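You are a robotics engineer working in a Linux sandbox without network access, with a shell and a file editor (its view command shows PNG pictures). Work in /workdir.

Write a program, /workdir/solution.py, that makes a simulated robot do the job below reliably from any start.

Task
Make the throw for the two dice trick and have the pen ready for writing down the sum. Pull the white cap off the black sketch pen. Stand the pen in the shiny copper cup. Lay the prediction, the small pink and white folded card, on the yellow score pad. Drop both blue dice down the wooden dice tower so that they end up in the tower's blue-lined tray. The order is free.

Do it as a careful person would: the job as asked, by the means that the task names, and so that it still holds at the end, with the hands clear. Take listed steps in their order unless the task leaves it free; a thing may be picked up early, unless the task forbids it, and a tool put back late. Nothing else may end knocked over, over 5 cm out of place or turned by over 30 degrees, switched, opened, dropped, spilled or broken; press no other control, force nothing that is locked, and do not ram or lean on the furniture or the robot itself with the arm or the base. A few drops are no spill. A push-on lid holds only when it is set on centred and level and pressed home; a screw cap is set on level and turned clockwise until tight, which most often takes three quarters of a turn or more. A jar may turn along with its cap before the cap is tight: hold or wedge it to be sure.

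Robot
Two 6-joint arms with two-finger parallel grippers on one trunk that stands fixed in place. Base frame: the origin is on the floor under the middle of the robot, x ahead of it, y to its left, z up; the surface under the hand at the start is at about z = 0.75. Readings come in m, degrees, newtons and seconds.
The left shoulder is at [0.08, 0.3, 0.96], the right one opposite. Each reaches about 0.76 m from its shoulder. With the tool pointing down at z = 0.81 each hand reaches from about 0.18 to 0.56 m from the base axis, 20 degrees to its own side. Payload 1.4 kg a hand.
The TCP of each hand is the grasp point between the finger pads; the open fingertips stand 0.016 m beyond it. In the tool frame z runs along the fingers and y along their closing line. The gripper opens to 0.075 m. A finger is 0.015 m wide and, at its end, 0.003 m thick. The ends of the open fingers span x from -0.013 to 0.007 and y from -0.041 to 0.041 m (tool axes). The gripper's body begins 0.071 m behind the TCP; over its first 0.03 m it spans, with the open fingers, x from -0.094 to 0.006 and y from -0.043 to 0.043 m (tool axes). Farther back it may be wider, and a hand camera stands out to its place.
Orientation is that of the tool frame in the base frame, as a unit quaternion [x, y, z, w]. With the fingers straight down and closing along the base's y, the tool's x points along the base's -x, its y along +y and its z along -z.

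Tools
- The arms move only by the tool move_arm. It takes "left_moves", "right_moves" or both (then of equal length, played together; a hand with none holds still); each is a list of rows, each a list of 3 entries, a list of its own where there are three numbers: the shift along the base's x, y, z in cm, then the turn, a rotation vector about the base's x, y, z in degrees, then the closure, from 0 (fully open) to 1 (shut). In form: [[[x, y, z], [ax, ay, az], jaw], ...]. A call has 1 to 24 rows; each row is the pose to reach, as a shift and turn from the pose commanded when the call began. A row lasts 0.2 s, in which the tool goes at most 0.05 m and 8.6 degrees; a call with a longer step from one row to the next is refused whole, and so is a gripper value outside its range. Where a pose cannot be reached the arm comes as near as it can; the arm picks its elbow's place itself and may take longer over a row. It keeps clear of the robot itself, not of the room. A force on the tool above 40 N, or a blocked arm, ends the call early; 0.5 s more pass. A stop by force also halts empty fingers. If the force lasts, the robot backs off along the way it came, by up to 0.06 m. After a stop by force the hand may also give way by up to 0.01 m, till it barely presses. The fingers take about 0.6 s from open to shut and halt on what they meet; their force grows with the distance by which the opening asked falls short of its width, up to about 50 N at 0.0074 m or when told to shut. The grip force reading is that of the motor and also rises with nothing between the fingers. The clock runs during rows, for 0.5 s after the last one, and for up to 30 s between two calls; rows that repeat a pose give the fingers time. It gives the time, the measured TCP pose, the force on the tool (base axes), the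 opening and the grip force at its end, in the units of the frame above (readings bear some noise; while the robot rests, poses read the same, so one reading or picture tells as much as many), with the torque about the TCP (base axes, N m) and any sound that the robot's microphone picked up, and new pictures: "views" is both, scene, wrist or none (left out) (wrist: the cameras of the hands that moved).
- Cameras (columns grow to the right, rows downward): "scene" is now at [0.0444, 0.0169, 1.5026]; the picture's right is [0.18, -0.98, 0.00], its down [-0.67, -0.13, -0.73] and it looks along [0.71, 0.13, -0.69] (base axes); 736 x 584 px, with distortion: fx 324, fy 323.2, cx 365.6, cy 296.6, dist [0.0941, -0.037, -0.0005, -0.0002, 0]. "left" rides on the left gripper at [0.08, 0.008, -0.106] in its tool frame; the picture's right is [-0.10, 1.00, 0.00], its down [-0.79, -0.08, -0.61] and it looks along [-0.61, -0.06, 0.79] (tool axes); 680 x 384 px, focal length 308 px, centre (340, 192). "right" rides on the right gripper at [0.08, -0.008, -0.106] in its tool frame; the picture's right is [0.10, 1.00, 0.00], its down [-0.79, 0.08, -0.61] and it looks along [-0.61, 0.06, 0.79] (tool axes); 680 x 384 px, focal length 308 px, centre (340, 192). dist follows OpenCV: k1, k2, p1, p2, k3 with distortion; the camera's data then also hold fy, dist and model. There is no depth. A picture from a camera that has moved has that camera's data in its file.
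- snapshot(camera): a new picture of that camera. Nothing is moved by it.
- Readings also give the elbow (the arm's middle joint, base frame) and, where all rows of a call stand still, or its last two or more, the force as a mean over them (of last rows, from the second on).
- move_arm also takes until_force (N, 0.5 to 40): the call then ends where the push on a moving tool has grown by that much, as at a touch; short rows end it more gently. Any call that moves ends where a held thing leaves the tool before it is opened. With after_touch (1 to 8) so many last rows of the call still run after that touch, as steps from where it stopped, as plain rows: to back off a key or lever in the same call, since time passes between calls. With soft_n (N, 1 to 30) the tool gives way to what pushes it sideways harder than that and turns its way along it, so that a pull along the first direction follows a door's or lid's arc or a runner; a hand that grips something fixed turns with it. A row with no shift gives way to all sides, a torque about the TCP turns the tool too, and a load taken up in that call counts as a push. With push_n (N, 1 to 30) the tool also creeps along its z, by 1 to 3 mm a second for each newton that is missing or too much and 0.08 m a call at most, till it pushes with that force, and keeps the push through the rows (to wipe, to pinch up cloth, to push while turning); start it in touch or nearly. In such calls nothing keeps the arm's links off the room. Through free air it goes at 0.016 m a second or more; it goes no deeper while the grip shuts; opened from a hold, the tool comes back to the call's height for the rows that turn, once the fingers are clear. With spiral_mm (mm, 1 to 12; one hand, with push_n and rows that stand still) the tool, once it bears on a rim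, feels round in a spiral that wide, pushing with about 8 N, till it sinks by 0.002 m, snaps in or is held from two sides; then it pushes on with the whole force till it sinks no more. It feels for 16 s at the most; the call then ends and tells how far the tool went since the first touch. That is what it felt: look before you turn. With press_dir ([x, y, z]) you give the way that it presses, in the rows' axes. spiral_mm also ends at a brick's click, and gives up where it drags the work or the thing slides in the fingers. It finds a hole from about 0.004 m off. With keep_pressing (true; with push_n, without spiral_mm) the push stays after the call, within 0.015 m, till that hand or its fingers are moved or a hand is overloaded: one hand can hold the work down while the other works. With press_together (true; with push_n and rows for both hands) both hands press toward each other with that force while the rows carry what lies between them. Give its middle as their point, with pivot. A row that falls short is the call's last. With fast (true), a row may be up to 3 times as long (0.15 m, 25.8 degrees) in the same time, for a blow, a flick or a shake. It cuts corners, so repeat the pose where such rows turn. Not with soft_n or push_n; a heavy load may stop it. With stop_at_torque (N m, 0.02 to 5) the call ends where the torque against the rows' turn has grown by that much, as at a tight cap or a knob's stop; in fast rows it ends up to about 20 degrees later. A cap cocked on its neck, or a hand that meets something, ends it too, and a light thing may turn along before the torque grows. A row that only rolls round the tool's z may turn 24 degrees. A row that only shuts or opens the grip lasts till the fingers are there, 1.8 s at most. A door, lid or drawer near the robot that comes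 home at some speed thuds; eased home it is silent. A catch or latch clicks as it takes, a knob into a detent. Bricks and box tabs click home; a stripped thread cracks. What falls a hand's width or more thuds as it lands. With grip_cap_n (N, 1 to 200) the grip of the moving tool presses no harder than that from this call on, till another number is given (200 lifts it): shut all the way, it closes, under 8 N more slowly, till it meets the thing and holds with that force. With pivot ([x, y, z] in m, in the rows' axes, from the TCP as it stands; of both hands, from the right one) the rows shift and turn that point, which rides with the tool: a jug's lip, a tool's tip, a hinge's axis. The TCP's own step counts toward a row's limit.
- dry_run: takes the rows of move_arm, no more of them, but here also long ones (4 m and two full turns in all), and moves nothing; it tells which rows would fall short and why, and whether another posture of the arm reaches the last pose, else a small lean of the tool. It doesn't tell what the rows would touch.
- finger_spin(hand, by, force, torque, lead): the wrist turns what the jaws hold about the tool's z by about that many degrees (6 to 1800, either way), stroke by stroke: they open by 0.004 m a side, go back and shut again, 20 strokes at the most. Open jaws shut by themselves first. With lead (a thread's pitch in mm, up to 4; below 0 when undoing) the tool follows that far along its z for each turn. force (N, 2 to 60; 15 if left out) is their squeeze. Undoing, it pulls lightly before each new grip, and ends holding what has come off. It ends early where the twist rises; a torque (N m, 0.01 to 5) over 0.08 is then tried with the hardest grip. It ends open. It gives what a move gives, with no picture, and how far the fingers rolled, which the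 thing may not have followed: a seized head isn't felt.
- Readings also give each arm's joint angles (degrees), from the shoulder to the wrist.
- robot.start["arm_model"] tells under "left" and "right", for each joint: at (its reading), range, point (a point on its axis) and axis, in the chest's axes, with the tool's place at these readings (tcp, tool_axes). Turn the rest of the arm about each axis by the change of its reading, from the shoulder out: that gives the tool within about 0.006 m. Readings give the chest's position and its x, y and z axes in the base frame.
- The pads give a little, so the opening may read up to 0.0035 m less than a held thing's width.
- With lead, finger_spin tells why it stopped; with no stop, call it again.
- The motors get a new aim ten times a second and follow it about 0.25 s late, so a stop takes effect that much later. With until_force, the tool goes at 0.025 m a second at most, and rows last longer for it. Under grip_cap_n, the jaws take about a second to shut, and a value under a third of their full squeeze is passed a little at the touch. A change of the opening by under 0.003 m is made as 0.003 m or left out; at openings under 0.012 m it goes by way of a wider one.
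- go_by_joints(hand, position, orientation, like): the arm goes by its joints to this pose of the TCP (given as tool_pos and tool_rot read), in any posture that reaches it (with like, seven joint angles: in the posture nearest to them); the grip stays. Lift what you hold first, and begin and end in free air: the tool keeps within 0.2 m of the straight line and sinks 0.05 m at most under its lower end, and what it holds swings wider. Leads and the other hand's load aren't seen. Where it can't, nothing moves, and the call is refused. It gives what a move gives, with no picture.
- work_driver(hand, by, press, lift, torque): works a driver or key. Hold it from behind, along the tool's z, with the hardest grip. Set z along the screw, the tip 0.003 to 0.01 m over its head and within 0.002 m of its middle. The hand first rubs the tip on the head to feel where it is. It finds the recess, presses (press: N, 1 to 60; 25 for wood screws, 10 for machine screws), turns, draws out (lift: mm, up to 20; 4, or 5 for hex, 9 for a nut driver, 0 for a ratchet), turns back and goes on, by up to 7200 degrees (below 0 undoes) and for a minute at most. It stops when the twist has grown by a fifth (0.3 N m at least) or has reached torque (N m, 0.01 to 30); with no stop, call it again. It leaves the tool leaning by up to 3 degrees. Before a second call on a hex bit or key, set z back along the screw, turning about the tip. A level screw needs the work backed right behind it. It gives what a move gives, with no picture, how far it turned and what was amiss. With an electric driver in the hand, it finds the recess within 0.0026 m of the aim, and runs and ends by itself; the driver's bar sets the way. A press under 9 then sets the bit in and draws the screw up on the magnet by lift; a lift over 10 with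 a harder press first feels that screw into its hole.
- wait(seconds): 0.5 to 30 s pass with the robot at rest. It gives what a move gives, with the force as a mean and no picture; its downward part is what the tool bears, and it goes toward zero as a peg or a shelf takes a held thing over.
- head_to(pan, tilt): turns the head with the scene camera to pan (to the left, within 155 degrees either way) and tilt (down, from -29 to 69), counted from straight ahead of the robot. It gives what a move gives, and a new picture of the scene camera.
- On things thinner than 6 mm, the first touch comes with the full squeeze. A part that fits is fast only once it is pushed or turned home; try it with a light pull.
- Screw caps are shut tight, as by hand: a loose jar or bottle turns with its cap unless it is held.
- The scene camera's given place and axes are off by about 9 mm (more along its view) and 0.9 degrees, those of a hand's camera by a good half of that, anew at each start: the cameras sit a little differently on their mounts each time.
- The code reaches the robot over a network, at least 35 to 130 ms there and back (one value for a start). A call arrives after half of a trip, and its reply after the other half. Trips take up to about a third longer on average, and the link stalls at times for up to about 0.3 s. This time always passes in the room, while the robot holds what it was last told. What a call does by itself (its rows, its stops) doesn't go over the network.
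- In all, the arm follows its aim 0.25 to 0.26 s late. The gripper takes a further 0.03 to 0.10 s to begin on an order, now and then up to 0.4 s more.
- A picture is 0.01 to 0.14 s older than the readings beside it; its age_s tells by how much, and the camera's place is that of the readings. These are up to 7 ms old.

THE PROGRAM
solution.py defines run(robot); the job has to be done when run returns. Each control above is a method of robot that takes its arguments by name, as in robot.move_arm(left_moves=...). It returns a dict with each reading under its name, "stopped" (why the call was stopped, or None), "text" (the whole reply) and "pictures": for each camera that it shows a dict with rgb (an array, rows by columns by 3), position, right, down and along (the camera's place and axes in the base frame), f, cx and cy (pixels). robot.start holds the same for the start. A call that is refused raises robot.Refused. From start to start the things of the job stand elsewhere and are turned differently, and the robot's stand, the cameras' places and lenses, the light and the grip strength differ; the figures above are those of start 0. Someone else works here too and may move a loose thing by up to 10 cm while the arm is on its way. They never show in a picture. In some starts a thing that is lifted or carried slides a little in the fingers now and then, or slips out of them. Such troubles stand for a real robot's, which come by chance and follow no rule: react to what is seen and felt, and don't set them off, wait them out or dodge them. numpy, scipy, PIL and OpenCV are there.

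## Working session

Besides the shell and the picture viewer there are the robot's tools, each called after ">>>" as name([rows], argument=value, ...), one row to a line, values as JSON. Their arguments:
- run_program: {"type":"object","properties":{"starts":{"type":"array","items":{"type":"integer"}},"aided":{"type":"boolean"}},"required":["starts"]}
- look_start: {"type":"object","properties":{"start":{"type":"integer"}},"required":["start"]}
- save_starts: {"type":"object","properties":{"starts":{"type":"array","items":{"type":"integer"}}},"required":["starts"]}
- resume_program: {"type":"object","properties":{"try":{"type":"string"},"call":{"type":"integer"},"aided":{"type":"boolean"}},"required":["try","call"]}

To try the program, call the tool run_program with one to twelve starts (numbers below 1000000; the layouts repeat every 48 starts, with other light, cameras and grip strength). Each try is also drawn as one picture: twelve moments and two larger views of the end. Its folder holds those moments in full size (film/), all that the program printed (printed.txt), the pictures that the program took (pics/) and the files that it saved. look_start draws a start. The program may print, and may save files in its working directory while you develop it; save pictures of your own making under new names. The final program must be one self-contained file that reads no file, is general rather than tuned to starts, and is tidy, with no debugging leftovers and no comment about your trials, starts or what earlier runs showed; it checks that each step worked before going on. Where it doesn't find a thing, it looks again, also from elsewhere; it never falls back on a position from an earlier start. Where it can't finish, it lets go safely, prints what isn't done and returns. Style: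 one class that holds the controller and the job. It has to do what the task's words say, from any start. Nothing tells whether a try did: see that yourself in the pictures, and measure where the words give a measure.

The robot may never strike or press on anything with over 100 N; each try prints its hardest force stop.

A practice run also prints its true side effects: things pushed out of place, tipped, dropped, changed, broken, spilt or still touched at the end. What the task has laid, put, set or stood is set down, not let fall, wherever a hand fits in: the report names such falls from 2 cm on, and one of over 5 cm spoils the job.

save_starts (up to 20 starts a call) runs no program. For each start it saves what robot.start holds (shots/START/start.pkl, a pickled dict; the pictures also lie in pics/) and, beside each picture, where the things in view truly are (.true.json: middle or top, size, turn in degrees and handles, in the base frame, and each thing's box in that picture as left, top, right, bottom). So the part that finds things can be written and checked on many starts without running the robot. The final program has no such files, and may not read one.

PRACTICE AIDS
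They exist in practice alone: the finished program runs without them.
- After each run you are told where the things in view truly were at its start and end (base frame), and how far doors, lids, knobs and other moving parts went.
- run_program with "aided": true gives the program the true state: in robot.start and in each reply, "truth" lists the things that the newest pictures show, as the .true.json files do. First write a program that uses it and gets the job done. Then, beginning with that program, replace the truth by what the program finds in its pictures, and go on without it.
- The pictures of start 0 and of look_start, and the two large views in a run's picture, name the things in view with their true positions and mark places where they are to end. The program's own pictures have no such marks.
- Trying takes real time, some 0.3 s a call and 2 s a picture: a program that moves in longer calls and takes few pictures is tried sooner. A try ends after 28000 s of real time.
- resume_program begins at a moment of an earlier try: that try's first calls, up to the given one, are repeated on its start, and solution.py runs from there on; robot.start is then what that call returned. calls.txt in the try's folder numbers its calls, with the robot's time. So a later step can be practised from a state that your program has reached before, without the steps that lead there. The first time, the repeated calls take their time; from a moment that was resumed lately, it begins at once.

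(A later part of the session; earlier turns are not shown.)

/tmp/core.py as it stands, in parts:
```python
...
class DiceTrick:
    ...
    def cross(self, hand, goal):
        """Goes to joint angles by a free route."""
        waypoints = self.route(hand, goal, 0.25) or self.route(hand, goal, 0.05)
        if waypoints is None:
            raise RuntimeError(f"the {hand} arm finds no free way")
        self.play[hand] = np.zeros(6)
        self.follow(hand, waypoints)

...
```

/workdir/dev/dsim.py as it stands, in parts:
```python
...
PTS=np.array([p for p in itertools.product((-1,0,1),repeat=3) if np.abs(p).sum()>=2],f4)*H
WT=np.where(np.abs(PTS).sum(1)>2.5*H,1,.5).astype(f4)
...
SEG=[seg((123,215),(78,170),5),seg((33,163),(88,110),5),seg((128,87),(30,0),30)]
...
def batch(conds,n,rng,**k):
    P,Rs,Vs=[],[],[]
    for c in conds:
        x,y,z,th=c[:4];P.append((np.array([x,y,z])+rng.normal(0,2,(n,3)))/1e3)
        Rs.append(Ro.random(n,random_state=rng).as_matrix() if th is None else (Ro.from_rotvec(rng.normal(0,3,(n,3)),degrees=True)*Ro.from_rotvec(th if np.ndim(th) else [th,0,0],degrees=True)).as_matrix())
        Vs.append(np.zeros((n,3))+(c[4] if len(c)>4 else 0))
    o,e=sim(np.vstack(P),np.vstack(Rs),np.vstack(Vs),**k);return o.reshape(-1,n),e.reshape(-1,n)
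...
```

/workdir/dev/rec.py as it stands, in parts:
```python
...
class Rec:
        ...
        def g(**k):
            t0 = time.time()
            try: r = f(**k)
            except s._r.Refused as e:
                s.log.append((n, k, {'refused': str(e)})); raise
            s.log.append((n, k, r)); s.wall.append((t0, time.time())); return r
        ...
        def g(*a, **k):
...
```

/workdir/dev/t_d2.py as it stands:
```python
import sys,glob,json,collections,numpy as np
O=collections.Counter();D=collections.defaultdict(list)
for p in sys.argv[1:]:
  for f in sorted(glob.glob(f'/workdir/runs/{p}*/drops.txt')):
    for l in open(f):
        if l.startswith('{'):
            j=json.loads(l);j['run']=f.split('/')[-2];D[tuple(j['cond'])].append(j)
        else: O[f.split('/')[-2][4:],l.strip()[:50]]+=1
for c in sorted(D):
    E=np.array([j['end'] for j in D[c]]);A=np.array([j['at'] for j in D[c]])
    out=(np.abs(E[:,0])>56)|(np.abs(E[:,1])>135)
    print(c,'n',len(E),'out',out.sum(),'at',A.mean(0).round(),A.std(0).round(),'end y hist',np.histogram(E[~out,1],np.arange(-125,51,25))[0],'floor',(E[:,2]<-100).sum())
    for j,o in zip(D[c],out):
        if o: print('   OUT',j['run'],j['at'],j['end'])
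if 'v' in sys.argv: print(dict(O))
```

```bash
cd /workdir; for r in runs/03[0124]_*; do echo "== $r"; awk '/> release/ && /97[0-9]\]|98[0-9]\]|99[0-9]\]/ {print "  REL", $3,$4,$5,$6; f=1; next} /> survey/ {if(f==1){f=2}else{f=0}} f==2 && /locate (tower|first die|second die)/ {s=$0; sub(/.*locate /,"",s); sub(/\[view[0-9]*\]/,"",s); sub(/ q=.*| #.*/,"",s); printf "      %s;", s; if(s ~ /second/){print ""; f=0}}' $r/dev.txt; done | cut -c1-200 | head -230
```

```text
== runs/030_start12
  REL right [542, -256, 974]h5t40
      tower  -> True [472, -301, 750]h-60;      first die  -> True [649, -134, 750]h8;      second die  -> False -;
  REL right [543, -256, 974]h5t40
      tower  -> True [473, -302, 750]h-61;      first die  -> False -;      second die  -> False -;
== runs/030_start1509
  REL right [637, -401, 973]h-20t50
      tower  -> True [662, -318, 750]h170;      first die  -> True [716, -70, 750]h55;      second die  -> True [765, -233, 750]h31;
  REL right [636, -400, 973]h-20t50
      tower  -> True [662, -318, 750]h169;      first die  -> False -;      second die  -> False -;
== runs/030_start203635
  REL right [532, -303, 974]h-1t40
      tower  -> True [529, -218, 750]h-172;      first die  -> True [510, 63, 750]h35;      second die  -> False -;
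  REL right [534, -303, 974]h-1t40
      tower  -> True [531, -217, 750]h-172;      first die  -> False -;      second die  -> False -;
== runs/030_start2418
  REL right [698, -152, 972]h13t60
      tower  -> True [622, -174, 750]h-76;      first die  -> True [724, -25, 750]h66;      second die  -> False -;
  REL right [699, -151, 972]h13t60
      tower  -> True [622, -174, 750]h-75;      first die  -> False -;      second die  -> False -;
== runs/030_start24824
  REL right [657, -369, 973]h-7t50
      tower  -> True [664, -283, 750]h-178;      first die  -> True [556, 0, 750]h45;      second die  -> False -;
  REL right [659, -370, 973]h-7t50
      tower  -> True [665, -285, 750]h-178;      first die  -> False -;      second die  -> False -;
== runs/030_start3710
  REL right [629, -311, 974]h-11t45
      tower  -> True [632, -224, 750]h-177;      first die  -> True [547, -45, 750]h25;      second die  -> False -;
  REL right [630, -310, 974]h-11t45
      tower  -> True [633, -225, 750]h-176;      first die  -> False -;      second die  -> False -;
== runs/030_start871
  REL right [685, -36, 971]h22t65
      tower  -> True [615, -73, 750]h-66;      first die  -> True [655, 82, 750]h37;      second die  -> False -;
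  REL left [688, -36, 989]h-28t75
      tower  -> True [614, -73, 750]h-66;      first die  -> False -;      second die  -> False -;
== runs/030_start96150
  REL right [556, -208, 974]h20t40
      tower  -> True [591, -293, 750]h17;      first die  -> True [495, 14, 750]h82;      second die  -> False -;
  REL right [555, -208, 974]h20t40
      tower  -> True [591, -293, 750]h17;      first die  -> False -;      second die  -> False -;
== runs/031_start4803
== runs/031_start4805
== runs/031_start4809
== runs/031_start4810
== runs/031_start4813
== runs/031_start4816
== runs/031_start820
== runs/031_start972
== runs/032_start9602
  REL right [564, -254, 974]h36t40
      tower  -> True [606, -330, 750]h25;      first die  -> True [588, -14, 750]h34;      second die  -> False -;
  REL right [568, -253, 974]h36t40
      tower  -> True [609, -330, 750]h25;      first die  -> False -;      second die  -> False -;
== runs/032_start9605
  REL right [688, -247, 973]h-6t55
      tower  -> True [608, -229, 750]h-104;      first die  -> True [655, -24, 750]h30;      second die  -> False -;
  REL right [692, -247, 972]h-5t60
      tower  -> True [614, -229, 750]h-104;      first die  -> True [401, -274, 750]h31;      second die  -> False -;
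  REL right [692, -243, 972]h-16t60
      tower  -> True [614, -228, 750]h-104;      first die  -> False -;      second die  -> False -;
== runs/032_start9606
  REL right [556, -208, 974]h21t40
      tower  -> True [589, -292, 750]h17;      first die  -> True [493, 14, 750]h83;      second die  -> False -;
  REL right [557, -209, 974]h20t40
      tower  -> True [590, -292, 750]h17;      first die  -> False -;      second die  -> False -;
== runs/032_start9608
  REL right [659, -372, 973]h-7t50
      tower  -> True [665, -288, 750]h-179;      first die  -> True [559, -2, 750]h41;      second die  -> False -;
  REL right [659, -373, 973]h-7t50
      tower  -> True [666, -287, 750]h180;      first die  -> False -;      second die  -> False -;
== runs/032_start9611
  REL right [477, -439, 975]h-19t25
      tower  -> True [546, -385, 750]h130;      first die  -> True [589, -122, 750]h2;      second die  -> False -;
  REL right [478, -440, 975]h-19t25
      tower  -> True [544, -382, 750]h134;      first die  -> True [773, 220, 750]h107;      second die  -> False -;
  REL right [476, -441, 975]h-19t25
      tower  -> True [543, -384, 750]h133;      first die  -> False -;      second die  -> False -;
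== runs/032_start9614
  REL right [630, -316, 974]h-12t45
      tower  -> True [634, -231, 750]h-177;      first die  -> True [549, -49, 750]h21;      second die  -> True [562, 70, 758]h8;
  REL right [634, -316, 974]h-12t45
      tower  -> True [636, -231, 750]h-176;      first die  -> True [563, 71, 758]h97;      second die  -> False -;
  REL right [634, -317, 974]h-2t45
      tower  -> True [635, -230, 750]h-176;      first die  -> False -;      second die  -> False -;
== runs/032_start9616
  REL right [559, -323, 974]h-3t40
      tower  -> True [559, -236, 750]h-176;      first die  -> True [675, -5, 750]h12;      second die  -> False -;
  REL right [560, -324, 974]h-3t40
      tower  -> True [560, -237, 750]h-176;      first die  -> False -;      second die  -> False -;
== runs/032_start9619
  REL right [539, -304, 974]h-0t40
      tower  -> True [534, -215, 750]h-172;      first die  -> True [511, 66, 750]h-49;      second die  -> False -;
  REL right [541, -303, 974]h-0t40
      tower  -> True [535, -216, 750]h-172;      first die  -> False -;      second die  -> False -;
== runs/034_start9600
  REL right [708, -220, 972]h-3t60
      tower  -> True [631, -201, 750]h-104;      first die  -> True [718, 27, 750]h16;      second die  -> False -;
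  REL right [709, -220, 971]h-13t65
      tower  -> True [632, -201, 750]h-104;      first die  -> False -;      second die  -> False -;
== runs/034_start9601
  REL right [619, -257, 974]h25t45
      tower  -> True [659, -338, 750]h22;      first die  -> True [698, -151, 750]h67;      second die  -> False -;
  REL right [620, -258, 974]h25t45
      tower  -> True [659, -338, 750]h22;      first die  -> True [716, -508, 750]h67;      second die  -> False -;
  REL right [619, -259, 974]h24t45
      tower  -> True [659, -339, 750]h22;      first die  -> True [983, -731, 750]h37;      second die  -> False -;
== runs/034_start9603
  REL right [607, -303, 974]h-0t40
      tower  -> True [551, -242, 750]h-134;      first die  -> True [563, 73, 750]h57;      second die  -> False -;
  REL right [608, -301, 974]h-0t40
      tower  -> True [553, -241, 750]h-134;      first die  -> False -;      second die  -> False -;
== runs/034_start9604
  REL right [599, -165, 974]h14t40
      tower  -> True [553, -236, 750]h-37;      first die  -> True [501, 33, 750]h82;      second die  -> False -;
  REL right [600, -166, 974]h14t45
      tower  -> True [553, -236, 750]h-37;      first die  -> False -;      second die  -> False -;
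== runs/034_start9607
  REL right [686, -37, 971]h23t65
      tower  -> True [614, -71, 750]h-67;      first die  -> True [651, 82, 750]h50;      second die  -> False -;
  REL left [688, -34, 989]h-28t75
      tower  -> True [614, -71, 750]h-67;      first die  -> False -;      second die  -> False -;
== runs/034_start9609
  REL right [568, -343, 974]h-5t40
      tower  -> True [514, -280, 750]h-136;      first die  -> True [508, 57, 750]h79;      second die  -> False -;
  REL right [571, -341, 974]h-5t40
      tower  -> True [516, -280, 750]h-136;      first die  -> True [376, 8, 750]h74;      second die  -> False -;
  REL right [571, -342, 974]h-5t40
      tower  -> True [515, -279, 750]h-136;      first die  -> False -;      second die  -> False -;
== runs/034_start9610
  REL right [577, -320, 974]h-2t40
      tower  -> True [514, -265, 750]h-129;      first die  -> True [659, 19, 750]h27;      second die  -> False -;
  REL right [577, -321, 974]h-2t40
      tower  -> True [515, -266, 750]h-130;      first die  -> False -;      second die  -> False -;
== runs/034_start9612
  REL right [543, -256, 974]h4t40
      tower  -> True [474, -303, 750]h-60;      first die  -> True [652, -134, 750]h21;      second die  -> False -;
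  REL right [542, -256, 974]h5t40
      tower  -> True [473, -302, 750]h-60;      first die  -> False -;      second die  -> False -;
```

```bash
cd /workdir; for f in runs/02*/drops.txt; do d=$(dirname $f); echo "$d drops=$(grep -c '^{' $f) lines=$(wc -l <$f) calls=$(wc -l < $d/calls.txt) simt=$(tail -1 $d/calls.txt | cut -c1-40) wall=$(( $(stat -c %Y $f) - $(stat -c %Y $d/solution.py) ))"; done; python3 dev/t_d2.py 02; head -c 1500 runs/020*/drops.txt | head -20 | cut -c1-600; cat dev/dsim2.py
```

```text
runs/022_start105 drops=5 lines=5 calls=244 simt=244 251.9 s head_to wall=374
runs/022_start53 drops=3 lines=5 calls=178 simt=178 215.1 s head_to wall=346
runs/023_start0 drops=2 lines=2 calls=73 simt=73 150.2 s head_to wall=254
runs/023_start101 drops=20 lines=22 calls=524 simt=524 746.8 s head_to wall=1291
runs/023_start105 drops=15 lines=22 calls=484 simt=484 780.4 s head_to wall=1314
runs/023_start3 drops=3 lines=3 calls=107 simt=107 210.6 s head_to wall=348
runs/023_start53 drops=19 lines=22 calls=512 simt=512 735.9 s head_to wall=1254
runs/023_start57 drops=22 lines=22 calls=569 simt=569 856.6 s head_to wall=1317
runs/024_start10 drops=12 lines=12 calls=312 simt=312 337.7 s head_to wall=503
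runs/024_start12 drops=4 lines=4 calls=122 simt=122 171.9 s head_to wall=309
runs/024_start53 drops=4 lines=6 calls=133 simt=133 177.7 s head_to wall=296
runs/024_start57 drops=10 lines=12 calls=275 simt=275 292.0 s head_to wall=476
runs/025_start149 drops=46 lines=50 calls=442 simt=442 979.5 s head_to wall=1438
runs/025_start153 drops=22 lines=31 calls=247 simt=247 584.3 s head_to wall=842
runs/025_start58 drops=7 lines=12 calls=109 simt=109 261.9 s head_to wall=332
runs/025_start60 drops=19 lines=23 calls=213 simt=213 490.4 s head_to wall=686
(0, 55, 218) n 2 out 0 at [  0.  52. 215.] [0. 6. 5.] end y hist [0 0 0 1 1 0 0] floor 0
(0, 55, 250) n 1 out 0 at [  1.  52. 249.] [0. 0. 0.] end y hist [0 0 0 1 0 0 0] floor 0
(0, 58, 216) n 13 out 1 at [  1.  56. 215.] [2. 3. 2.] end y hist [4 2 4 1 0 1 0] floor 0
   OUT 023_start57 [0.0, 57.0, 215.0] [-85.0, -349.0, 9.0]
(0, 60, 255) n 6 out 1 at [ -0.  60. 254.] [3. 1. 2.] end y hist [2 2 1 0 0 0 0] floor 1
   OUT 024_start10 [6.0, 58.0, 254.0] [333.0, -1032.0, -741.0]
(0, 60, 300) n 8 out 1 at [ -0.  60. 298.] [1. 1. 3.] end y hist [1 2 2 0 1 1 0] floor 1
   OUT 024_start12 [-0.0, 59.0, 300.0] [102.0, -1035.0, -741.0]
(0, 60, 340) n 7 out 0 at [  0.  60. 339.] [1. 1. 2.] end y hist [2 1 1 2 1 0 0] floor 0
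(0, 72, 216) n 15 out 2 at [  1.  70. 215.] [2. 2. 2.] end y hist [2 1 5 2 2 0 1] floor 0
   OUT 023_start53 [-0.0, 73.0, 216.0] [-18.0, -220.0, 9.0]
   OUT 023_start57 [2.0, 71.0, 217.0] [59.0, -318.0, 9.0]
(0, 79, 218) n 1 out 0 at [  0.  77. 222.] [0. 0. 0.] end y hist [0 0 0 0 1 0 0] floor 0
(0, 84, 204) n 15 out 1 at [  3.  84. 201.] [2. 2. 4.] end y hist [2 2 3 2 2 2 1] floor 1
   OUT 025_start60 [-1.0, 87.0, 206.0] [-367.0, -586.0, -741.0]
(0, 88, 216) n 112 out 4 at [  0.  87. 220.] [2. 3. 8.] end y hist [16 36 20 19 10  6  1] floor 0
   OUT 025_start149 [-2.0, 86.0, 223.0] [131.0, -123.0, 9.0]
   OUT 025_start149 [-1.0, 89.0, 224.0] [103.0, -277.0, 9.0]
   OUT 025_start149 [-2.0, 87.0, 233.0] [152.0, -142.0, 9.0]
   OUT 025_start149 [1.0, 84.0, 221.0] [-151.0, -208.0, 9.0]
(0, 101, 216) n 29 out 3 at [ -0.  98. 215.] [2. 3. 3.] end y hist [8 7 7 2 1 1 0] floor 2
   OUT 023_start0 [1.0, 102.0, 216.0] [269.0, -820.0, -741.0]
   OUT 023_start101 [1.0, 91.0, 219.0] [27.0, -255.0, 9.0]
   OUT 023_start57 [-0.0, 100.0, 215.0] [1066.0, -1428.0, -741.0]
(0, 103, 218) n 1 out 0 at [ -3. 101. 221.] [0. 0. 0.] end y hist [0 0 0 0 0 1 0] floor 0
(0, 103, 250) n 3 out 0 at [  3.  98. 250.] [2. 3. 4.] end y hist [0 1 1 0 0 1 0] floor 0
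from dsim import *
e,mu=eval(sys.argv[1]);rng=np.random.default_rng(1)
def show(tag,conds,n=500):
    o,E=batch(conds,n,rng,e=e,mu=mu,T=1.3);print(e,mu,tag,'out%',(100*o.mean(1)).round(1),'E90',np.nanpercentile(E,90,axis=1).round(),flush=True)
show('y',[(0,y,216,None) for y in(52,62,72,80,88,96,104)])
show('x',[(x,88,216,None) for x in(0,12,22,27)])
show('th',[(0,88,216,t) for t in(0,15,30,45,60,75)])
show('th-low',[(0,88,203,t) for t in(0,15,30,45,60,75)])
show('yaw45',[(0,88,216,t) for t in([0,0,45],[0,45,0],[0,0,20],[0,20,0])])
show('vx',[(0,88,216,None,[v,0,0]) for v in(.15,.3,.6)])head: cannot open 'runs/020*/drops.txt' for reading: No such file or directory
```

```bash
cd /workdir; python3 - <<'E'
import json,glob
for f in sorted(glob.glob('runs/02[234]*/drops.txt')):
    for l in open(f):
        if l.startswith('{'):
            j=json.loads(l); e=j['end']
            if abs(e[0])>56 or abs(e[1])>135: print(f.split('/')[1], j['at'], j['tr'], e)
print()
n=0
for l in open('runs/023_start57/drops.txt'):
    if l.startswith('{') and n<6:
        j=json.loads(l); print(j['at'], j['tr'], j['end']); n+=1
E
cat shots/*/pics/*scene*.true.json 2>/dev/null | head -c 2500; ls shots | head -50
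```

```text
023_start0 [1.0, 102.0, 216.0] [[132.1, 48, -434, -91], [None, 61, -480, -195], [None, 72, -517, -309], [None, 83, -554, -447], [None, 95, -591, -597], [None, 129, -619, -600], [None, 157, -642, -629], [None, 189, -670, -692]] [269.0, -820.0, -741.0]
023_start101 [1.0, 91.0, 219.0] [[99.1, 17, -52, 21], [None, 39, -106, 44], [None, 47, -138, 51], [None, 54, -171, 34], [None, 57, -195, 20], [None, 51, -206, 29], [None, 46, -218, 13], [None, 48, -230, 19]] [27.0, -255.0, 9.0]
023_start53 [-0.0, 73.0, 216.0] [[322.7, -13, -120, 46], [None, -14, -138, 52], [None, -13, -159, 46], [None, -13, -180, 15], [None, -21, -189, 30], [None, -29, -199, 25], [None, -34, -205, 15], [None, -29, -204, 20]] [-18.0, -220.0, 9.0]
023_start57 [0.0, 57.0, 215.0] [[200.7, -87, -313, 16], [None, -92, -320, 14], [None, -95, -326, 12], [None, -95, -335, 11], [None, -92, -340, 12], [None, -88, -346, 10], [None, -86, -348, 10], [None, -85, -349, 9]] [-85.0, -349.0, 9.0]
023_start57 [2.0, 71.0, 217.0] [[261.8, 5, -332, 25], [None, 10, -331, 18], [None, 16, -321, 13], [None, 29, -314, 13], [None, 40, -311, 11], [None, 52, -315, 9], [None, 58, -317, 10], [None, 58, -317, 9]] [59.0, -318.0, 9.0]
023_start57 [-0.0, 100.0, 215.0] [[437.3, 421, -437, -417], [None, 456, -475, -575], [None, 555, -621, -714], [None, 607, -707, -723], [None, 654, -785, -715], [None, 689, -837, -688], [None, 731, -905, -676], [None, 774, -971, -688]] [1066.0, -1428.0, -741.0]
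024_start10 [6.0, 58.0, 254.0] [[0, 71, -133, 42], [0, 139, -215, 17], [0, 193, -269, 16], [0, 246, -325, -151], [0, 305, -384, -516], [0, 355, -469, -650], [0, 396, -567, -636], [0, 425, -674, -733], [0, 409, -817, -731], [0, 372, -908, -722], [0, 352, -956, -710], [0, 332, -1000, -731], [0, 326, -1025, -735], [0, 326, -1031, -738], [0, 325, -1028, -740], [0, 333, -1032, -741]] [333.0, -1032.0, -741.0]
024_start12 [-0.0, 59.0, 300.0] [[0, 51, -292, 15], [0, 50, -312, 12], [0, 42, -333, -13], [0, 30, -354, -143], [0, 18, -374, -391], [0, 9, -414, -727], [0, 27, -562, -692], [0, 42, -692, -712], [0, 56, -778, -687], [0, 69, -852, -715], [0, 80, -899, -714], [0, 89, -948, -725], [0, 95, -988, -725], [0, 100, -1019, -736], [0, 102, -1035, -736], [0, 103, -1038, -740]] [102.0, -1035.0, -741.0]

[1.0, 98.0, 216.0] [[110.1, -4, -7, 37], [None, -6, -28, 22], [None, -5, -35, 24], [None, -5, -43, 19], [None, -8, -43, 19], [None, -12, -43, 16], [None, -18, -41, 17], [None, -16, -41, 16]] [-13.0, -43.0, 15.0]
[1.0, 59.0, 213.0] [[139.6, -15, 13, 15], [None, -15, 13, 15], [None, -15, 13, 15], [None, -15, 13, 15], [None, -15, 13, 15], [None, -15, 13, 15], [None, -15, 13, 15], [None, -15, 13, 15]] [-15.0, 13.0, 15.0]
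[3.0, 88.0, 211.0] [[169.5, 1, -101, 39], [None, 6, -110, 42], [None, 12, -95, 31], [None, 20, -86, 23], [None, 31, -77, 20], [None, 33, -68, 23], [None, 29, -59, 22], [None, 26, -49, 20]] [9.0, -32.0, 15.0]
[0.0, 57.0, 215.0] [[200.7, -87, -313, 16], [None, -92, -320, 14], [None, -95, -326, 12], [None, -95, -335, 11], [None, -92, -340, 12], [None, -88, -346, 10], [None, -86, -348, 10], [None, -85, -349, 9]] [-85.0, -349.0, 9.0]
[2.0, 71.0, 217.0] [[261.8, 5, -332, 25], [None, 10, -331, 18], [None, 16, -321, 13], [None, 29, -314, 13], [None, 40, -311, 11], [None, 52, -315, 9], [None, 58, -317, 10], [None, 58, -317, 9]] [59.0, -318.0, 9.0]
[0.0, 69.0, 216.0] [[318.4, -4, -100, 45], [None, -12, -84, 43], [None, -20, -68, 18], [None, -32, -61, 19], [None, -34, -50, 19], [None, -30, -46, 19], [None, -26, -47, 18], [None, -19, -51, 17]] [-15.0, -53.0, 15.0]
{"time_s": 0.0, "things": [{"name": "black sketch pen", "centre": [0.445, 0.144, 0.755], "size": [0.008, 0.008, 0.128], "yaw": -85.0, "tilt": 90, "foot_top_z": [0.75, 0.759], "box": [327, 395, 368, 403]}, {"name": "copper cup", "top": [0.396, 0.354, 0.754], "size": [0.033, 0.033], "yaw": -2.0}, {"name": "folded card", "centre": [0.582, 0.338, 0.75], "size": [0.044, 0.029, 0.001], "yaw": 8.0, "tilt": 0, "foot_top_z": [0.75, 0.751], "box": [282, 342, 286, 351]}, {"name": "score pad", "centre": [0.733, 0.208, 0.754], "size": [0.105, 0.148, 0.008], "yaw": -98.0, "tilt": 0, "foot_top_z": [0.75, 0.758], "box": [320, 295, 367, 336]}, {"name": "blue die", "centre": [0.531, 0.08, 0.759], "size": [0.018, 0.018, 0.018], "yaw": -82.0, "tilt": 0, "foot_top_z": [0.75, 0.768], "box": [370, 369, 377, 378]}, {"name": "dice tower", "centre": [0.635, -0.199, 0.865], "size": [0.112, 0.27, 0.23], "yaw": -105.0, "tilt": 0, "foot_top_z": [0.75,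 0.98], "box": [444, 268, 531, 412]}, {"name": "blue die", "centre": [0.721, 0.028, 0.759], "size": [0.018, 0.018, 0.018], "yaw": 0.0, "tilt": 0, "foot_top_z": [0.75, 0.768], "box": [396, 321, 403, 328]}, {"name": "conjuring cup", "centre": [0.396, 0.354, 0.79], "size": [0.078, 0.076, 0.081], "yaw": -2.0, "tilt": 0, "foot_top_z": [0.75, 0.831], "box": [230, 371, 266, 412]}, {"name": "pen cap", "centre": [0.44, 0.201, 0.755], "size": [0.01, 0.01, 0.034], "yaw": -85.0, "tilt": 90, "foot_top_z": [0.75, 0.76], "box": [313, 394, 327, 400]}, {"name": "folded card leaf", "centre": [0.583, 0.331, 0.764], "moves": "turns", "axis": [0.99, 0.14, 0.0], "pivot": [0.562, 0.321, 0.751], "now": 0.3, "shut_open": [-50.0, 120.0]}, {"name": "paper drawer", "centre": [0.529, -0.5, 0.643], "handles": [[0.325, -0.5, 0.662]], "moves": "slides", "axis": [-1.0, 0.0, 0.0], "now": 0.0, "shut_open": [0.0, 0.3], "box": [589, 515, 656, 539]}, {"name": "dice drawer", "centre": [0.529, 0.6, 0.643], "handles": [[0.325, 0.6, 0.662]], "moves": "slides", "axis": [-1.0, 0.0, 0.0], "now": 0.0, "shut_open": [0.0, 0.3], "box": [177, 429, 184, 435]}]}{"time_s": 0.0, "things": [{"name": "black sketch pen", "centre": [0.395, 0.044, 0.755], "size": [0.008, 0.008, 0.128], "yaw": -85.0, "tilt": 90, "foot_top_z": [0.75, 0.759], "box": [347, 424, 390, 428]}, {"name": "copper cup", "top": [0.523, 0.268, 0.754], "size": [0.033, 0.033], "yaw": 41.0}, {"name": "folded card", "centre": [0.425, 0.218, 0.75], "size": [0.044, 0.029, 0.001], "yaw": -178.0, "tilt": 0, "foot_top_z": [0.75, 0.751],0
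1
10
100
101
102
103
104
105
106
107
108
109
11
110
111
112
113
114
115
12
13
14
144
145
146
147
148
149
15
150
151
152
153
154
155
156
157
158
159
16
160
161
162
163
17
18
19
2
3
```

```bash
cd /workdir; which gcc cc g++ clang tcc as ld; python3 -V; python3 -c "import numba" ; cd dev; time python3 dsim.py "[(.45,.5),(.45,.3),(.45,.8)]"; cat mock.py | head -90
```

```text
Python 3.13.15
0.45 0.5 out [0. 0. 0. 0. 0. 0. 0. 0.] E [34. 37. 36. 37. 38. 37. 38. 38.] 0.14 4
0.45 0.3 out [0. 0. 0. 0. 0. 0. 0. 0.] E [34. 36. 31. 31. 31. 32. 30. 33.] 0.02 5
0.45 0.8 out [0.01 0.01 0.   0.   0.   0.   0.   0.  ] E [44. 37. 43. 41. 44. 43. 42. 41.] 0.17 5
"""usage: mock.py seed0 seed1 [mode] ; kinematic mock with stubbed vision. mode: m=moves, s=slips, v=verbose"""
exec(open('/workdir/dev/t_find.py').read().split("if __name__")[0])
exec(open('/workdir/dev/rec.py').read())
import io,contextlib
START=pickle.load(open('/workdir/shots/1/start.pkl','rb'))
WID={'die':.017,'card':.008,'pen':.0067,'barrel':.0067,'cap':.0086}
class Mock:
    class Refused(Exception): pass
    def __init__(s,layout,rng,mode):
        s.start=START;s.rng=rng;s.mode=mode;s.t=0;s.log=[0];s.hits=Counter();s.notes=[]
        s.q={h:np.delete(np.array(START[h+'_joint angles'],float),2) for h in HANDS};s.cmd={h:forward(h,s.q[h]) for h in HANDS}
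        s.w={h:.075 for h in HANDS};s.P={k:tplaces(layout,k)[0] for k in('tower','cup','pad','pen','card')}
        s.P['a die'],s.P['b die']=tplaces(layout,'die');s.H={};s.got=Counter();s.moves=2*('m' in mode);s.slips=1*('s' in mode)
    def reading(s,stopped=None):
        r={'stopped':stopped,'text':'','pictures':START['pictures'],'time':s.t};s.log.append(0)
        for h in HANDS: r[h+'_joint angles']=np.insert(s.q[h],2,0);r[h+'_width']=s.w[h];r[h+'_force']=0
        return r
    def wait(s,seconds): s.t+=seconds;return s.reading()
    def land(s,h):
        n,g=s.H.pop(h);p=chain(forward(h,s.q[h]),undo(g))
        if any(m==n for m,_ in s.H.values()): return
        m=middle_of(n,p);k=n.split()[-1]
        if k=='die' and m[2]>.955 and abs(placed(undo(s.P['tower']),m)[:2]-[0,SHAFT_MIDDLE]).max()<.035: s.got['tower']+=1
        elif k=='card' and length((m-s.P['pad'][0])[:2])<.04: s.got['pad']+=1
        elif k=='barrel' and p[1][2,0]>.8 and length((m-s.P['cup'][0])[:2])<.03: s.got['cup']+=1
        else:
            if p[0][2]>.77: s.notes.append(f'fall {n} {p[0][2]-.75:.2f}')
            hd=heading_of(p[1][:,0]);q=lying(m-rot_z(hd)@kind_of(n).mark.mean(0),hd);s.P[n]=q
            if p[0][2]>.79: s.displace(n,.03,.1)
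    def displace(s,n,a,b):
        for _ in range(200):
            old=s.P[n];m=middle_of(n,old)+s.rng.uniform(a,b)*rot_z(s.rng.uniform(0,360))[:,0];hd=heading_of(old[1][:,0])+s.rng.uniform(-35,35)
            q=lying(m-rot_z(hd)@kind_of(n).mark.mean(0),hd);pts=np.vstack(body_of(n,q)+[middle_of(n,q)[None]])
            if .3<m[0] and range_from(nearer_hand(m),m)<.72 and abs(m[1])<.47 and all(solid_distance(so,pts).min()>.015 for o in s.P if o!=n for so in bounds(o,s.P[o])):
                s.P[n]=q;s.notes.append(f'moved {n} {m[:2].round(2)}');return
    def move_arm(s,left_moves=None,right_moves=None,views=None):
        h='left' if left_moves else 'right';rows=left_moves or right_moves;p0,a0=s.cmd[h];assert 0<len(rows)<=24
        prev=s.cmd[h];s.t+=.5
        for sh,tu,j in rows:
            c=(p0+np.array(sh)/100,rot_vector(np.array(tu,float))@a0);s.t+=.2
            if length(c[0]-prev[0])>.05 or length(turn_between(prev[1],c[1]))>8.6: raise s.Refused('step')
            prev=s.cmd[h]=c;aim=inverse(h,*c)
            if aim is None: s.hits['unreach']+=1;continue
            before=forward(h,s.q[h]);s.q[h]=np.clip(s.q[h],aim-JOINT_FRICTION,aim+JOINT_FRICTION);pose=forward(h,s.q[h])
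            tip=placed(pose,PINCH);want=.075*(1-j)
            if want>.02 and h in s.H: s.land(h)
            if j==1 and s.w[h]>.02:
                held={n:chain(forward(o,s.q[o]),undo(g)) for o,(n,g) in s.H.items()}
                for n,p in {**s.P,**held}.items():
                    if n.split()[-1] in WID and min(solid_distance(so,tip[None])[0] for so in bounds(n,p))<.006:
                        s.P.pop(n,None);g=chain(undo(p),pose)
                        if n=='pen' and n in held: s.H['right']=('barrel',s.H['right'][1]);n,g='cap',chain(undo(CAP_SEAT),g)
                        s.H[h]=(n,g);break
            s.w[h]=WID[s.H[h][0].split()[-1]] if h in s.H else want
            sp=arm_spheres(h,s.q[h],hand_spheres(s.w[h],s.d.mount(h)));o=HANDS[h=='left']
            for n,p in list(s.P.items()):
                gap=min((solid_distance(so,sp[:,:3])-sp[:,3]).min() for so in bounds(n,p))
                if n.endswith('die') and j==1 and h not in s.H and gap<.004: s.P[n]=(p[0]+(pose[0]-before[0])*[1,1,0],p[1])
                elif gap<-.002 and not(n=='card' and s.w[h]>.02): s.hits[f"{n}#{len(s.log)}"]+=1
                if s.moves and n!='tower' and length(tip-middle_of(n,p))<.09 and pose[0][2]<before[0][2]-.003 and s.rng.random()<.05 and length((tip-middle_of(n,p))[:2])<.06: s.moves-=1;s.displace(n,.07,.1)
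            so=arm_spheres(o,s.q[o],hand_spheres(s.w[o],s.d.mount(o)))
            if (cdist(sp[:,:3],so[:,:3])-sp[:,3:]-so[:,3]).min()<0: s.hits['partner']+=1
            if (sp[:,2]-sp[:,3]).min()<.742: s.hits['table']+=1
            if s.slips and h in s.H and pose[0][2]>.79 and s.rng.random()<.008: s.slips-=1;s.land(h);s.w[h]=0;return s.reading('left the tool')
        return s.reading()
class Stub(DiceTrick):
    def prepare(s):
        s.robot.d=s
        for h in HANDS: s.drive(h,[solve(h,np.array([0.27,0.3*SIDE[h],0.93]),tool_axes(0)),PARKED])
        s.clutter=np.zeros(MAP_SHAPE,bool);s.room=None
    def look(s,h,calibrate=True): s.send(h,[s.aim[h]]*2);return {}
    def look_ahead(s): return {}
    def truth(s,n):
        P=s.robot.P
        if n in DICE:
            c=[p for k,p in P.items() if k.endswith('die') and not any(o in DICE and o!=n and length(q[0]-p[0])<.012 for o,q in s.places.items())]
            return min(c,key=lambda p:length(p[0]-s.places[n][0]) if n in s.places else 0,default=None)
        return P.get(n) or (P.get('pen') if n=='barrel' else None)
    def without_others(s,n,v): return []
    def locate(s,n,views,turns=0):
        p=s.truth(n)
        if p is not None: s.places[n]=(p[0]+s.robot.rng.normal(0,.0007,3)*[1,1,0],p[1])
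        return p is not None
    def is_faint(s,n,v,sharpness,least): return True
    def anchor(s,h): pass
    def survey(s):
        for h in HANDS: s.park(h)
        s.places={}
        for n in("tower","cup","pad",*DICE,*(["pen"] if s.capped else ["barrel","cap"]),"card"): s.locate(n,[])
        taken=np.zeros(MAP_SHAPE,bool);P=map_points(np.argwhere(~taken))+0.001*UPwhich: no gcc in (/usr/local/sbin:/usr/local/bin:/usr/sbin:/usr/bin:/sbin:/bin)
which: no cc in (/usr/local/sbin:/usr/local/bin:/usr/sbin:/usr/bin:/sbin:/bin)
which: no g++ in (/usr/local/sbin:/usr/local/bin:/usr/sbin:/usr/bin:/sbin:/bin)
which: no clang in (/usr/local/sbin:/usr/local/bin:/usr/sbin:/usr/bin:/sbin:/bin)
which: no tcc in (/usr/local/sbin:/usr/local/bin:/usr/sbin:/usr/bin:/sbin:/bin)
which: no as in (/usr/local/sbin:/usr/local/bin:/usr/sbin:/usr/bin:/sbin:/bin)
which: no ld in (/usr/local/sbin:/usr/local/bin:/usr/sbin:/usr/bin:/sbin:/bin)
Traceback (most recent call last):
  File "<string>", line 1, in <module>
    import numba
ModuleNotFoundError: No module named 'numba'

real	0m15.098s
user	0m15.079s
sys	0m0.092s
```

```bash
cd /workdir/dev; cat > /tmp/fit.py <<'E'
import sys; sys.path.insert(0,'/workdir/dev')
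from dsim import *
rng=np.random.default_rng(0)
for e,mu in eval(sys.argv[1]):
    t=time.time();o,E=batch([(0,88,216,None)],1200,rng,e=e,mu=mu,T=1.4)
    # bounce test
    print(e,mu,'out',o.mean().round(3),'E',np.nanpercentile(E,[10,50,90,97]).round(),np.isnan(E).mean().round(2),round(time.time()-t),flush=True)
E
python3 /tmp/fit.py "[(.6,.3),(.6,.5),(.65,.4),(.7,.3),(.7,.5)]" & python3 /tmp/fit.py "[(.6,.8),(.7,.8),(.75,.4),(.8,.4),(.65,.6)]"; wait; cd ..; python3 - <<'E'
import json,glob
n=0
for f in sorted(glob.glob('runs/024*/drops.txt')):
    for l in open(f):
        if l.startswith('{') and n<14:
            j=json.loads(l); n+=1; print(j['at'], [t[1:] for t in j['tr'][:9]], j['end'])
E
```

```text
0.6 0.3 out 0.005 E [24. 39. 66. 94.] 0.02 5
0.6 0.8 out 0.032 E [25. 46. 80. 96.] 0.15 5
0.6 0.5 out 0.021 E [22. 40. 81. 96.] 0.1 5
0.7 0.8 out 0.072 E [ 28.  50.  85. 101.] 0.1 7
0.65 0.4 out 0.035 E [ 23.  44.  87. 101.] 0.08 6
0.75 0.4 out 0.094 E [ 26.  52.  93. 108.] 0.06 6
0.7 0.3 out 0.038 E [ 26.  47.  91. 107.] 0.01 6
0.8 0.4 out 0.13 E [ 29.  56.  92. 107.] 0.07 6
0.7 0.5 out 0.073 E [ 26.  47.  91. 107.] 0.11 6
0.65 0.6 out 0.042 E [ 25.  49.  83. 102.] 0.13 6
[7.0, 85.0, 213.0] [[-22, -55, 15], [-22, -55, 15], [-22, -55, 15], [-22, -55, 15], [-22, -55, 15], [-22, -55, 15], [-22, -55, 15], [-22, -55, 15], [-22, -55, 15]] [-22.0, -55.0, 15.0]
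[2.0, 89.0, 215.0] [[12, -59, 15], [12, -59, 15], [12, -59, 15], [12, -59, 15], [12, -59, 15], [12, -59, 15], [12, -59, 15], [12, -59, 15], [12, -59, 15]] [12.0, -59.0, 15.0]
[6.0, 86.0, 211.0] [[-22, -108, 16], [-22, -108, 15], [-22, -108, 15], [-22, -108, 15], [-22, -108, 15], [-22, -108, 15], [-22, -108, 15], [-22, -108, 15], [-22, -108, 15]] [-22.0, -108.0, 15.0]
[0.0, 60.0, 300.0] [[19, 21, 16], [19, 21, 15], [19, 21, 15], [19, 21, 15], [19, 21, 15], [19, 21, 15], [19, 21, 15], [19, 21, 15], [19, 21, 15]] [19.0, 21.0, 15.0]
[3.0, 87.0, 215.0] [[27, -67, 16], [27, -67, 15], [27, -67, 15], [27, -67, 15], [27, -67, 15], [27, -67, 15], [27, -67, 15], [27, -67, 15], [27, -67, 15]] [27.0, -67.0, 15.0]
[2.0, 89.0, 216.0] [[-32, -89, 17], [-32, -90, 15], [-32, -90, 15], [-32, -90, 15], [-32, -90, 15], [-32, -90, 15], [-32, -90, 15], [-32, -90, 15], [-32, -90, 15]] [-32.0, -90.0, 15.0]
[0.0, 58.0, 291.0] [[-33, -62, 16], [-33, -62, 15], [-33, -62, 15], [-33, -62, 15], [-33, -62, 15], [-33, -62, 15], [-33, -62, 15], [-33, -62, 15], [-33, -62, 15]] [-33.0, -62.0, 15.0]
[2.0, 61.0, 340.0] [[25, -2, 23], [35, -42, 18], [32, -54, 16], [32, -54, 15], [32, -54, 15], [32, -54, 15], [32, -54, 15], [32, -54, 15], [32, -54, 15]] [32.0, -54.0, 15.0]
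[6.0, 58.0, 254.0] [[71, -133, 42], [139, -215, 17], [193, -269, 16], [246, -325, -151], [305, -384, -516], [355, -469, -650], [396, -567, -636], [425, -674, -733], [409, -817, -731]] [333.0, -1032.0, -741.0]
[2.0, 57.0, 337.0] [[15, -95, 17], [15, -94, 15], [15, -94, 15], [15, -94, 15], [15, -94, 15], [15, -94, 15], [15, -94, 15], [15, -94, 15], [15, -94, 15]] [15.0, -94.0, 15.0]
[1.0, 59.0, 301.0] [[-38, -97, 27], [-22, -90, 18], [-35, -58, 19], [-22, -46, 18], [-20, -47, 18], [-13, -52, 16], [-12, -53, 15], [-12, -53, 15], [-12, -53, 15]] [-12.0, -53.0, 15.0]
[0.0, 58.0, 297.0] [[27, -89, 16], [24, -91, 15], [24, -91, 15], [24, -91, 15], [24, -91, 15], [24, -91, 15], [24, -91, 15], [24, -91, 15], [24, -91, 15]] [24.0, -91.0, 15.0]
[-1.0, 60.0, 337.0] [[-14, -102, 17], [-15, -104, 16], [-15, -104, 15], [-15, -104, 15], [-15, -104, 15], [-15, -104, 15], [-15, -104, 15], [-15, -104, 15], [-15, -104, 15]] [-15.0, -104.0, 15.0]
[-1.0, 62.0, 294.0] [[24, -83, 16], [24, -82, 15], [24, -82, 15], [24, -82, 15], [24, -82, 15], [24, -82, 15], [24, -82, 15], [24, -82, 15], [24, -82, 15]] [24.0, -82.0, 15.0]
```

```bash
cd /workdir/dev; cat > dsim3.py <<'E'
"""tray-phase die simulator with an optional hand as a shield"""
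from dsim import *
import pickle,os
from scipy.spatial import ConvexHull
def run(state,e=.72,mu=.45,T=1.2,dt=2.5e-4,shield=None,stop_exit=False,trace=False):
    p,R,v,w=[a.astype(f4).copy() for a in state];N=len(p)
    om=2*np.pi/ .012;z=-np.log(e)/np.hypot(np.pi,np.log(e))*1.25;k=om**2*.5;c=2*z*om*.5;I=(2*H)**2/6
    idx=np.arange(N);end=[np.full(a.shape,np.nan,f4) for a in (p,R,v,w)];TR=[]
    segs=SEG if stop_exit else SEG[2:4]+SEG[5:6]
    for s in range(int(T/dt)):
        r=(R.reshape(-1,3)@PTS.T).reshape(-1,3,len(PTS));X=p[:,:,None]+r
        I_,J_,D_,Nn=[],[],[],[]
        inx=np.abs(p[:,0])<.064
        for q,(ctr,u,n,hu,hn) in enumerate(segs+([] if stop_exit else SEG[6:])):
            a=(p[:,1:]-ctr)@u;b=(p[:,1:]-ctr)@n;m=np.nonzero((np.abs(a)<hu+.016)&(np.abs(b)<hn+.016)&inx)[0]
            if not len(m): continue
            y=X[m,1]-ctr[0];zz=X[m,2]-ctr[1];a=y*u[0]+zz*u[1];b=y*n[0]+zz*n[1];da=hu-np.abs(a);db=hn-np.abs(b)
            i,j=np.nonzero((da>0)&(db>0)&(np.abs(X[m,0])<.052))
            if not len(i): continue
            a,b,da,db=a[i,j],b[i,j],da[i,j],db[i,j];nn=np.where((da<db)[:,None],np.sign(a)[:,None]*u,np.sign(b)[:,None]*n)
            I_.append(m[i]);J_.append(j);D_.append(np.minimum(da,db));Nn.append(np.c_[np.zeros(len(i),f4),nn])
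        m=np.nonzero((np.abs(p[:,0])>.024)&(np.abs(p[:,0])<.072))[0]
        if len(m):
            x=X[m,0];sh=X[m,1]>.03;d=np.abs(x)-np.where(sh,.04,.048);top=np.where(sh,1,.03-X[m,2]);i,j=np.nonzero((d>0)&(top>0)&(d<.008)&(X[m,1]>-.135))
            if len(i):
                d,top=d[i,j],top[i,j];nn=np.zeros((len(i),3),f4);nn[:,0]=-np.sign(x[i,j])*(d<top);nn[:,2]=d>=top
                I_.append(m[i]);J_.append(j);D_.append(np.minimum(d,top));Nn.append(nn)
        if shield is not None:
            (pos,ax),(G,GR,lo,cell)=shield
            def cellof(P): return np.clip(np.rint(((P-pos)@ax-lo)/cell).astype(int),0,np.array(G.shape)-1)
            m=np.nonzero(G[tuple(cellof(p).T)]<.018)[0]
            if len(m):
                P=X[m].transpose(0,2,1).reshape(-1,3);C=cellof(P);g=GR[tuple(C.T)];d=-(G[tuple(C.T)]+(g*((P-pos)@ax-lo-C*cell)).sum(1));hit=np.nonzero(d>0)[0]
                if len(hit): I_.append(m[hit//len(PTS)]);J_.append(hit%len(PTS));D_.append(d[hit].astype(f4));Nn.append((g[hit]@ax.T).astype(f4))
        v[:,2]-=9.81*dt
        if I_:
            i,j,d,n=map(np.concatenate,(I_,J_,D_,Nn));rr=r[i,:,j];vc=v[i]+np.cross(w[i],rr);vn=(vc*n).sum(1)
            cnt=np.bincount(i,WT[j],len(p))[i];wt=WT[j]/np.sqrt(np.maximum(cnt,1))
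            fn=np.maximum(k*d-c*vn,0)*wt;vt=vc-vn[:,None]*n;sp=np.linalg.norm(vt,axis=1)+1e-9
            F=fn[:,None]*n-(np.minimum(mu*fn,sp*.15/dt*WT[j]/np.maximum(cnt,1))/sp)[:,None]*vt;Tq=np.cross(rr,F)/I
            for a in range(3): v[:,a]+=np.bincount(i,F[:,a],len(p))*dt;w[:,a]+=np.bincount(i,Tq[:,a],len(p))*dt
        p+=v*dt;R+=dt*np.cross(w[:,None,:],R.transpose(0,2,1)).transpose(0,2,1).astype(f4)
        if s%8==0:
            R=(1.5*R-.5*R@R.transpose(0,2,1)@R).astype(f4);E=(.5*(v**2).sum(1)+.5*I*(w**2).sum(1))/9.81+p[:,2]-.015
            if trace and s%40==0: TR.append((idx.copy(),p.copy()))
            o=(p[:,1]<.02) if stop_exit else ((p[:,1]<-.135)|(np.abs(p[:,0])>.056))&(p[:,2]<.018)
            for A,B in zip(end,(p,R,v,w)): A[idx[o]]=B[o]
            keep=~(o|((E<.012)&(p[:,1]>-.127)&(np.abs(p[:,0])<.048)))
            idx,p,v,w,R=idx[keep],p[keep],v[keep],w[keep],R[keep]
            if not len(idx): break
    return (end,TR) if trace else (end,p)
def energy(s): return (.5*(s[2]**2).sum(1)+.5*(2*H)**2/6*(s[3]**2).sum(1))/9.81+s[0][:,2]-.015
if __name__=='__main__':
    rng=np.random.default_rng(0);n=16000
    st=((np.array([0,88,216])+rng.normal(0,3,(n,3)))/1e3,Ro.random(n,random_state=rng).as_matrix(),np.zeros((n,3)),np.zeros((n,3)))
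    ex,_=run(st,stop_exit=True);ok=~np.isnan(ex[0][:,0]);ex=[a[ok] for a in ex];E=energy(ex)
    end,TR=run(ex,trace=True);out=~np.isnan(end[0][:,0]);print(len(E),out.mean())
    for a,b in((0,.04),(.04,.06),(.06,.08),(.08,.1),(.1,1)): m=(E>a)&(E<=b);print(a,m.mean().round(3),out[m].mean().round(3))
    pickle.dump((ex,E,out,end,[(i[out[i]],p[out[i]]) for i,p in TR]),open('/tmp/exits.pkl','wb'))
E
time python3 dsim3.py; python3 - <<'E'
import pickle,numpy as np,cv2
ex,E,out,end,TR=pickle.load(open('/tmp/exits.pkl','rb'))
T={}
for i,p in TR:
    for a,b in zip(i,p): T.setdefault(a,[]).append(b)
im=np.full((900,1100,3),255,np.uint8)
f1=lambda p:np.int32(np.c_[150-p[:,1]*3000,300+p[:,0]*3000]); f2=lambda p:np.int32(np.c_[150-p[:,1]*3000,880-p[:,2]*3000])
for a in list(T)[:120]:
    P=np.array(T[a]);c=tuple(int(x) for x in np.random.randint(0,200,3));cv2.polylines(im,[f1(P)],False,c,1,cv2.LINE_AA);cv2.polylines(im,[f2(P)],False,c,1,cv2.LINE_AA)
cv2.polylines(im,[f1(np.array([[.048,.03,0],[.048,-.127,0],[-.048,-.127,0],[-.048,.03,0]]))],False,(0,0,255),2)
cv2.polylines(im,[f2(np.array([[0,.03,.006],[0,-.127,.006],[0,-.127,.03],[0,.03,.03]]))],False,(0,0,255),2)
cv2.imwrite('/workdir/view/a.png',im)
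C=np.array([next(q for q in T[a] if q[1]<-.131 or abs(q[0])>.052) for a in T]);side=C[:,1]>-.131
print(side.mean(),np.percentile(C[side,1],[10,50,90]),np.percentile(C[:,2],[10,50,90]))
sp=np.linalg.norm(end[2][out][:,:2],axis=1);print(np.percentile(sp,[10,25,50,75,90]))
E
```

```text
14961 0.07933961633580643
0 0.302 0.009
0.04 0.272 0.055
0.06 0.195 0.106
0.08 0.168 0.139
0.1 0.062 0.284
0.6689132266217355 [-0.08376235 -0.03194876 -0.00204614] [0.04007904 0.04474115 0.05543063]
[0.27603832 0.36746404 0.5104211  0.65617746 0.80436285]
real	0m50.096s
user	1m34.187s
sys	0m0.327s
```

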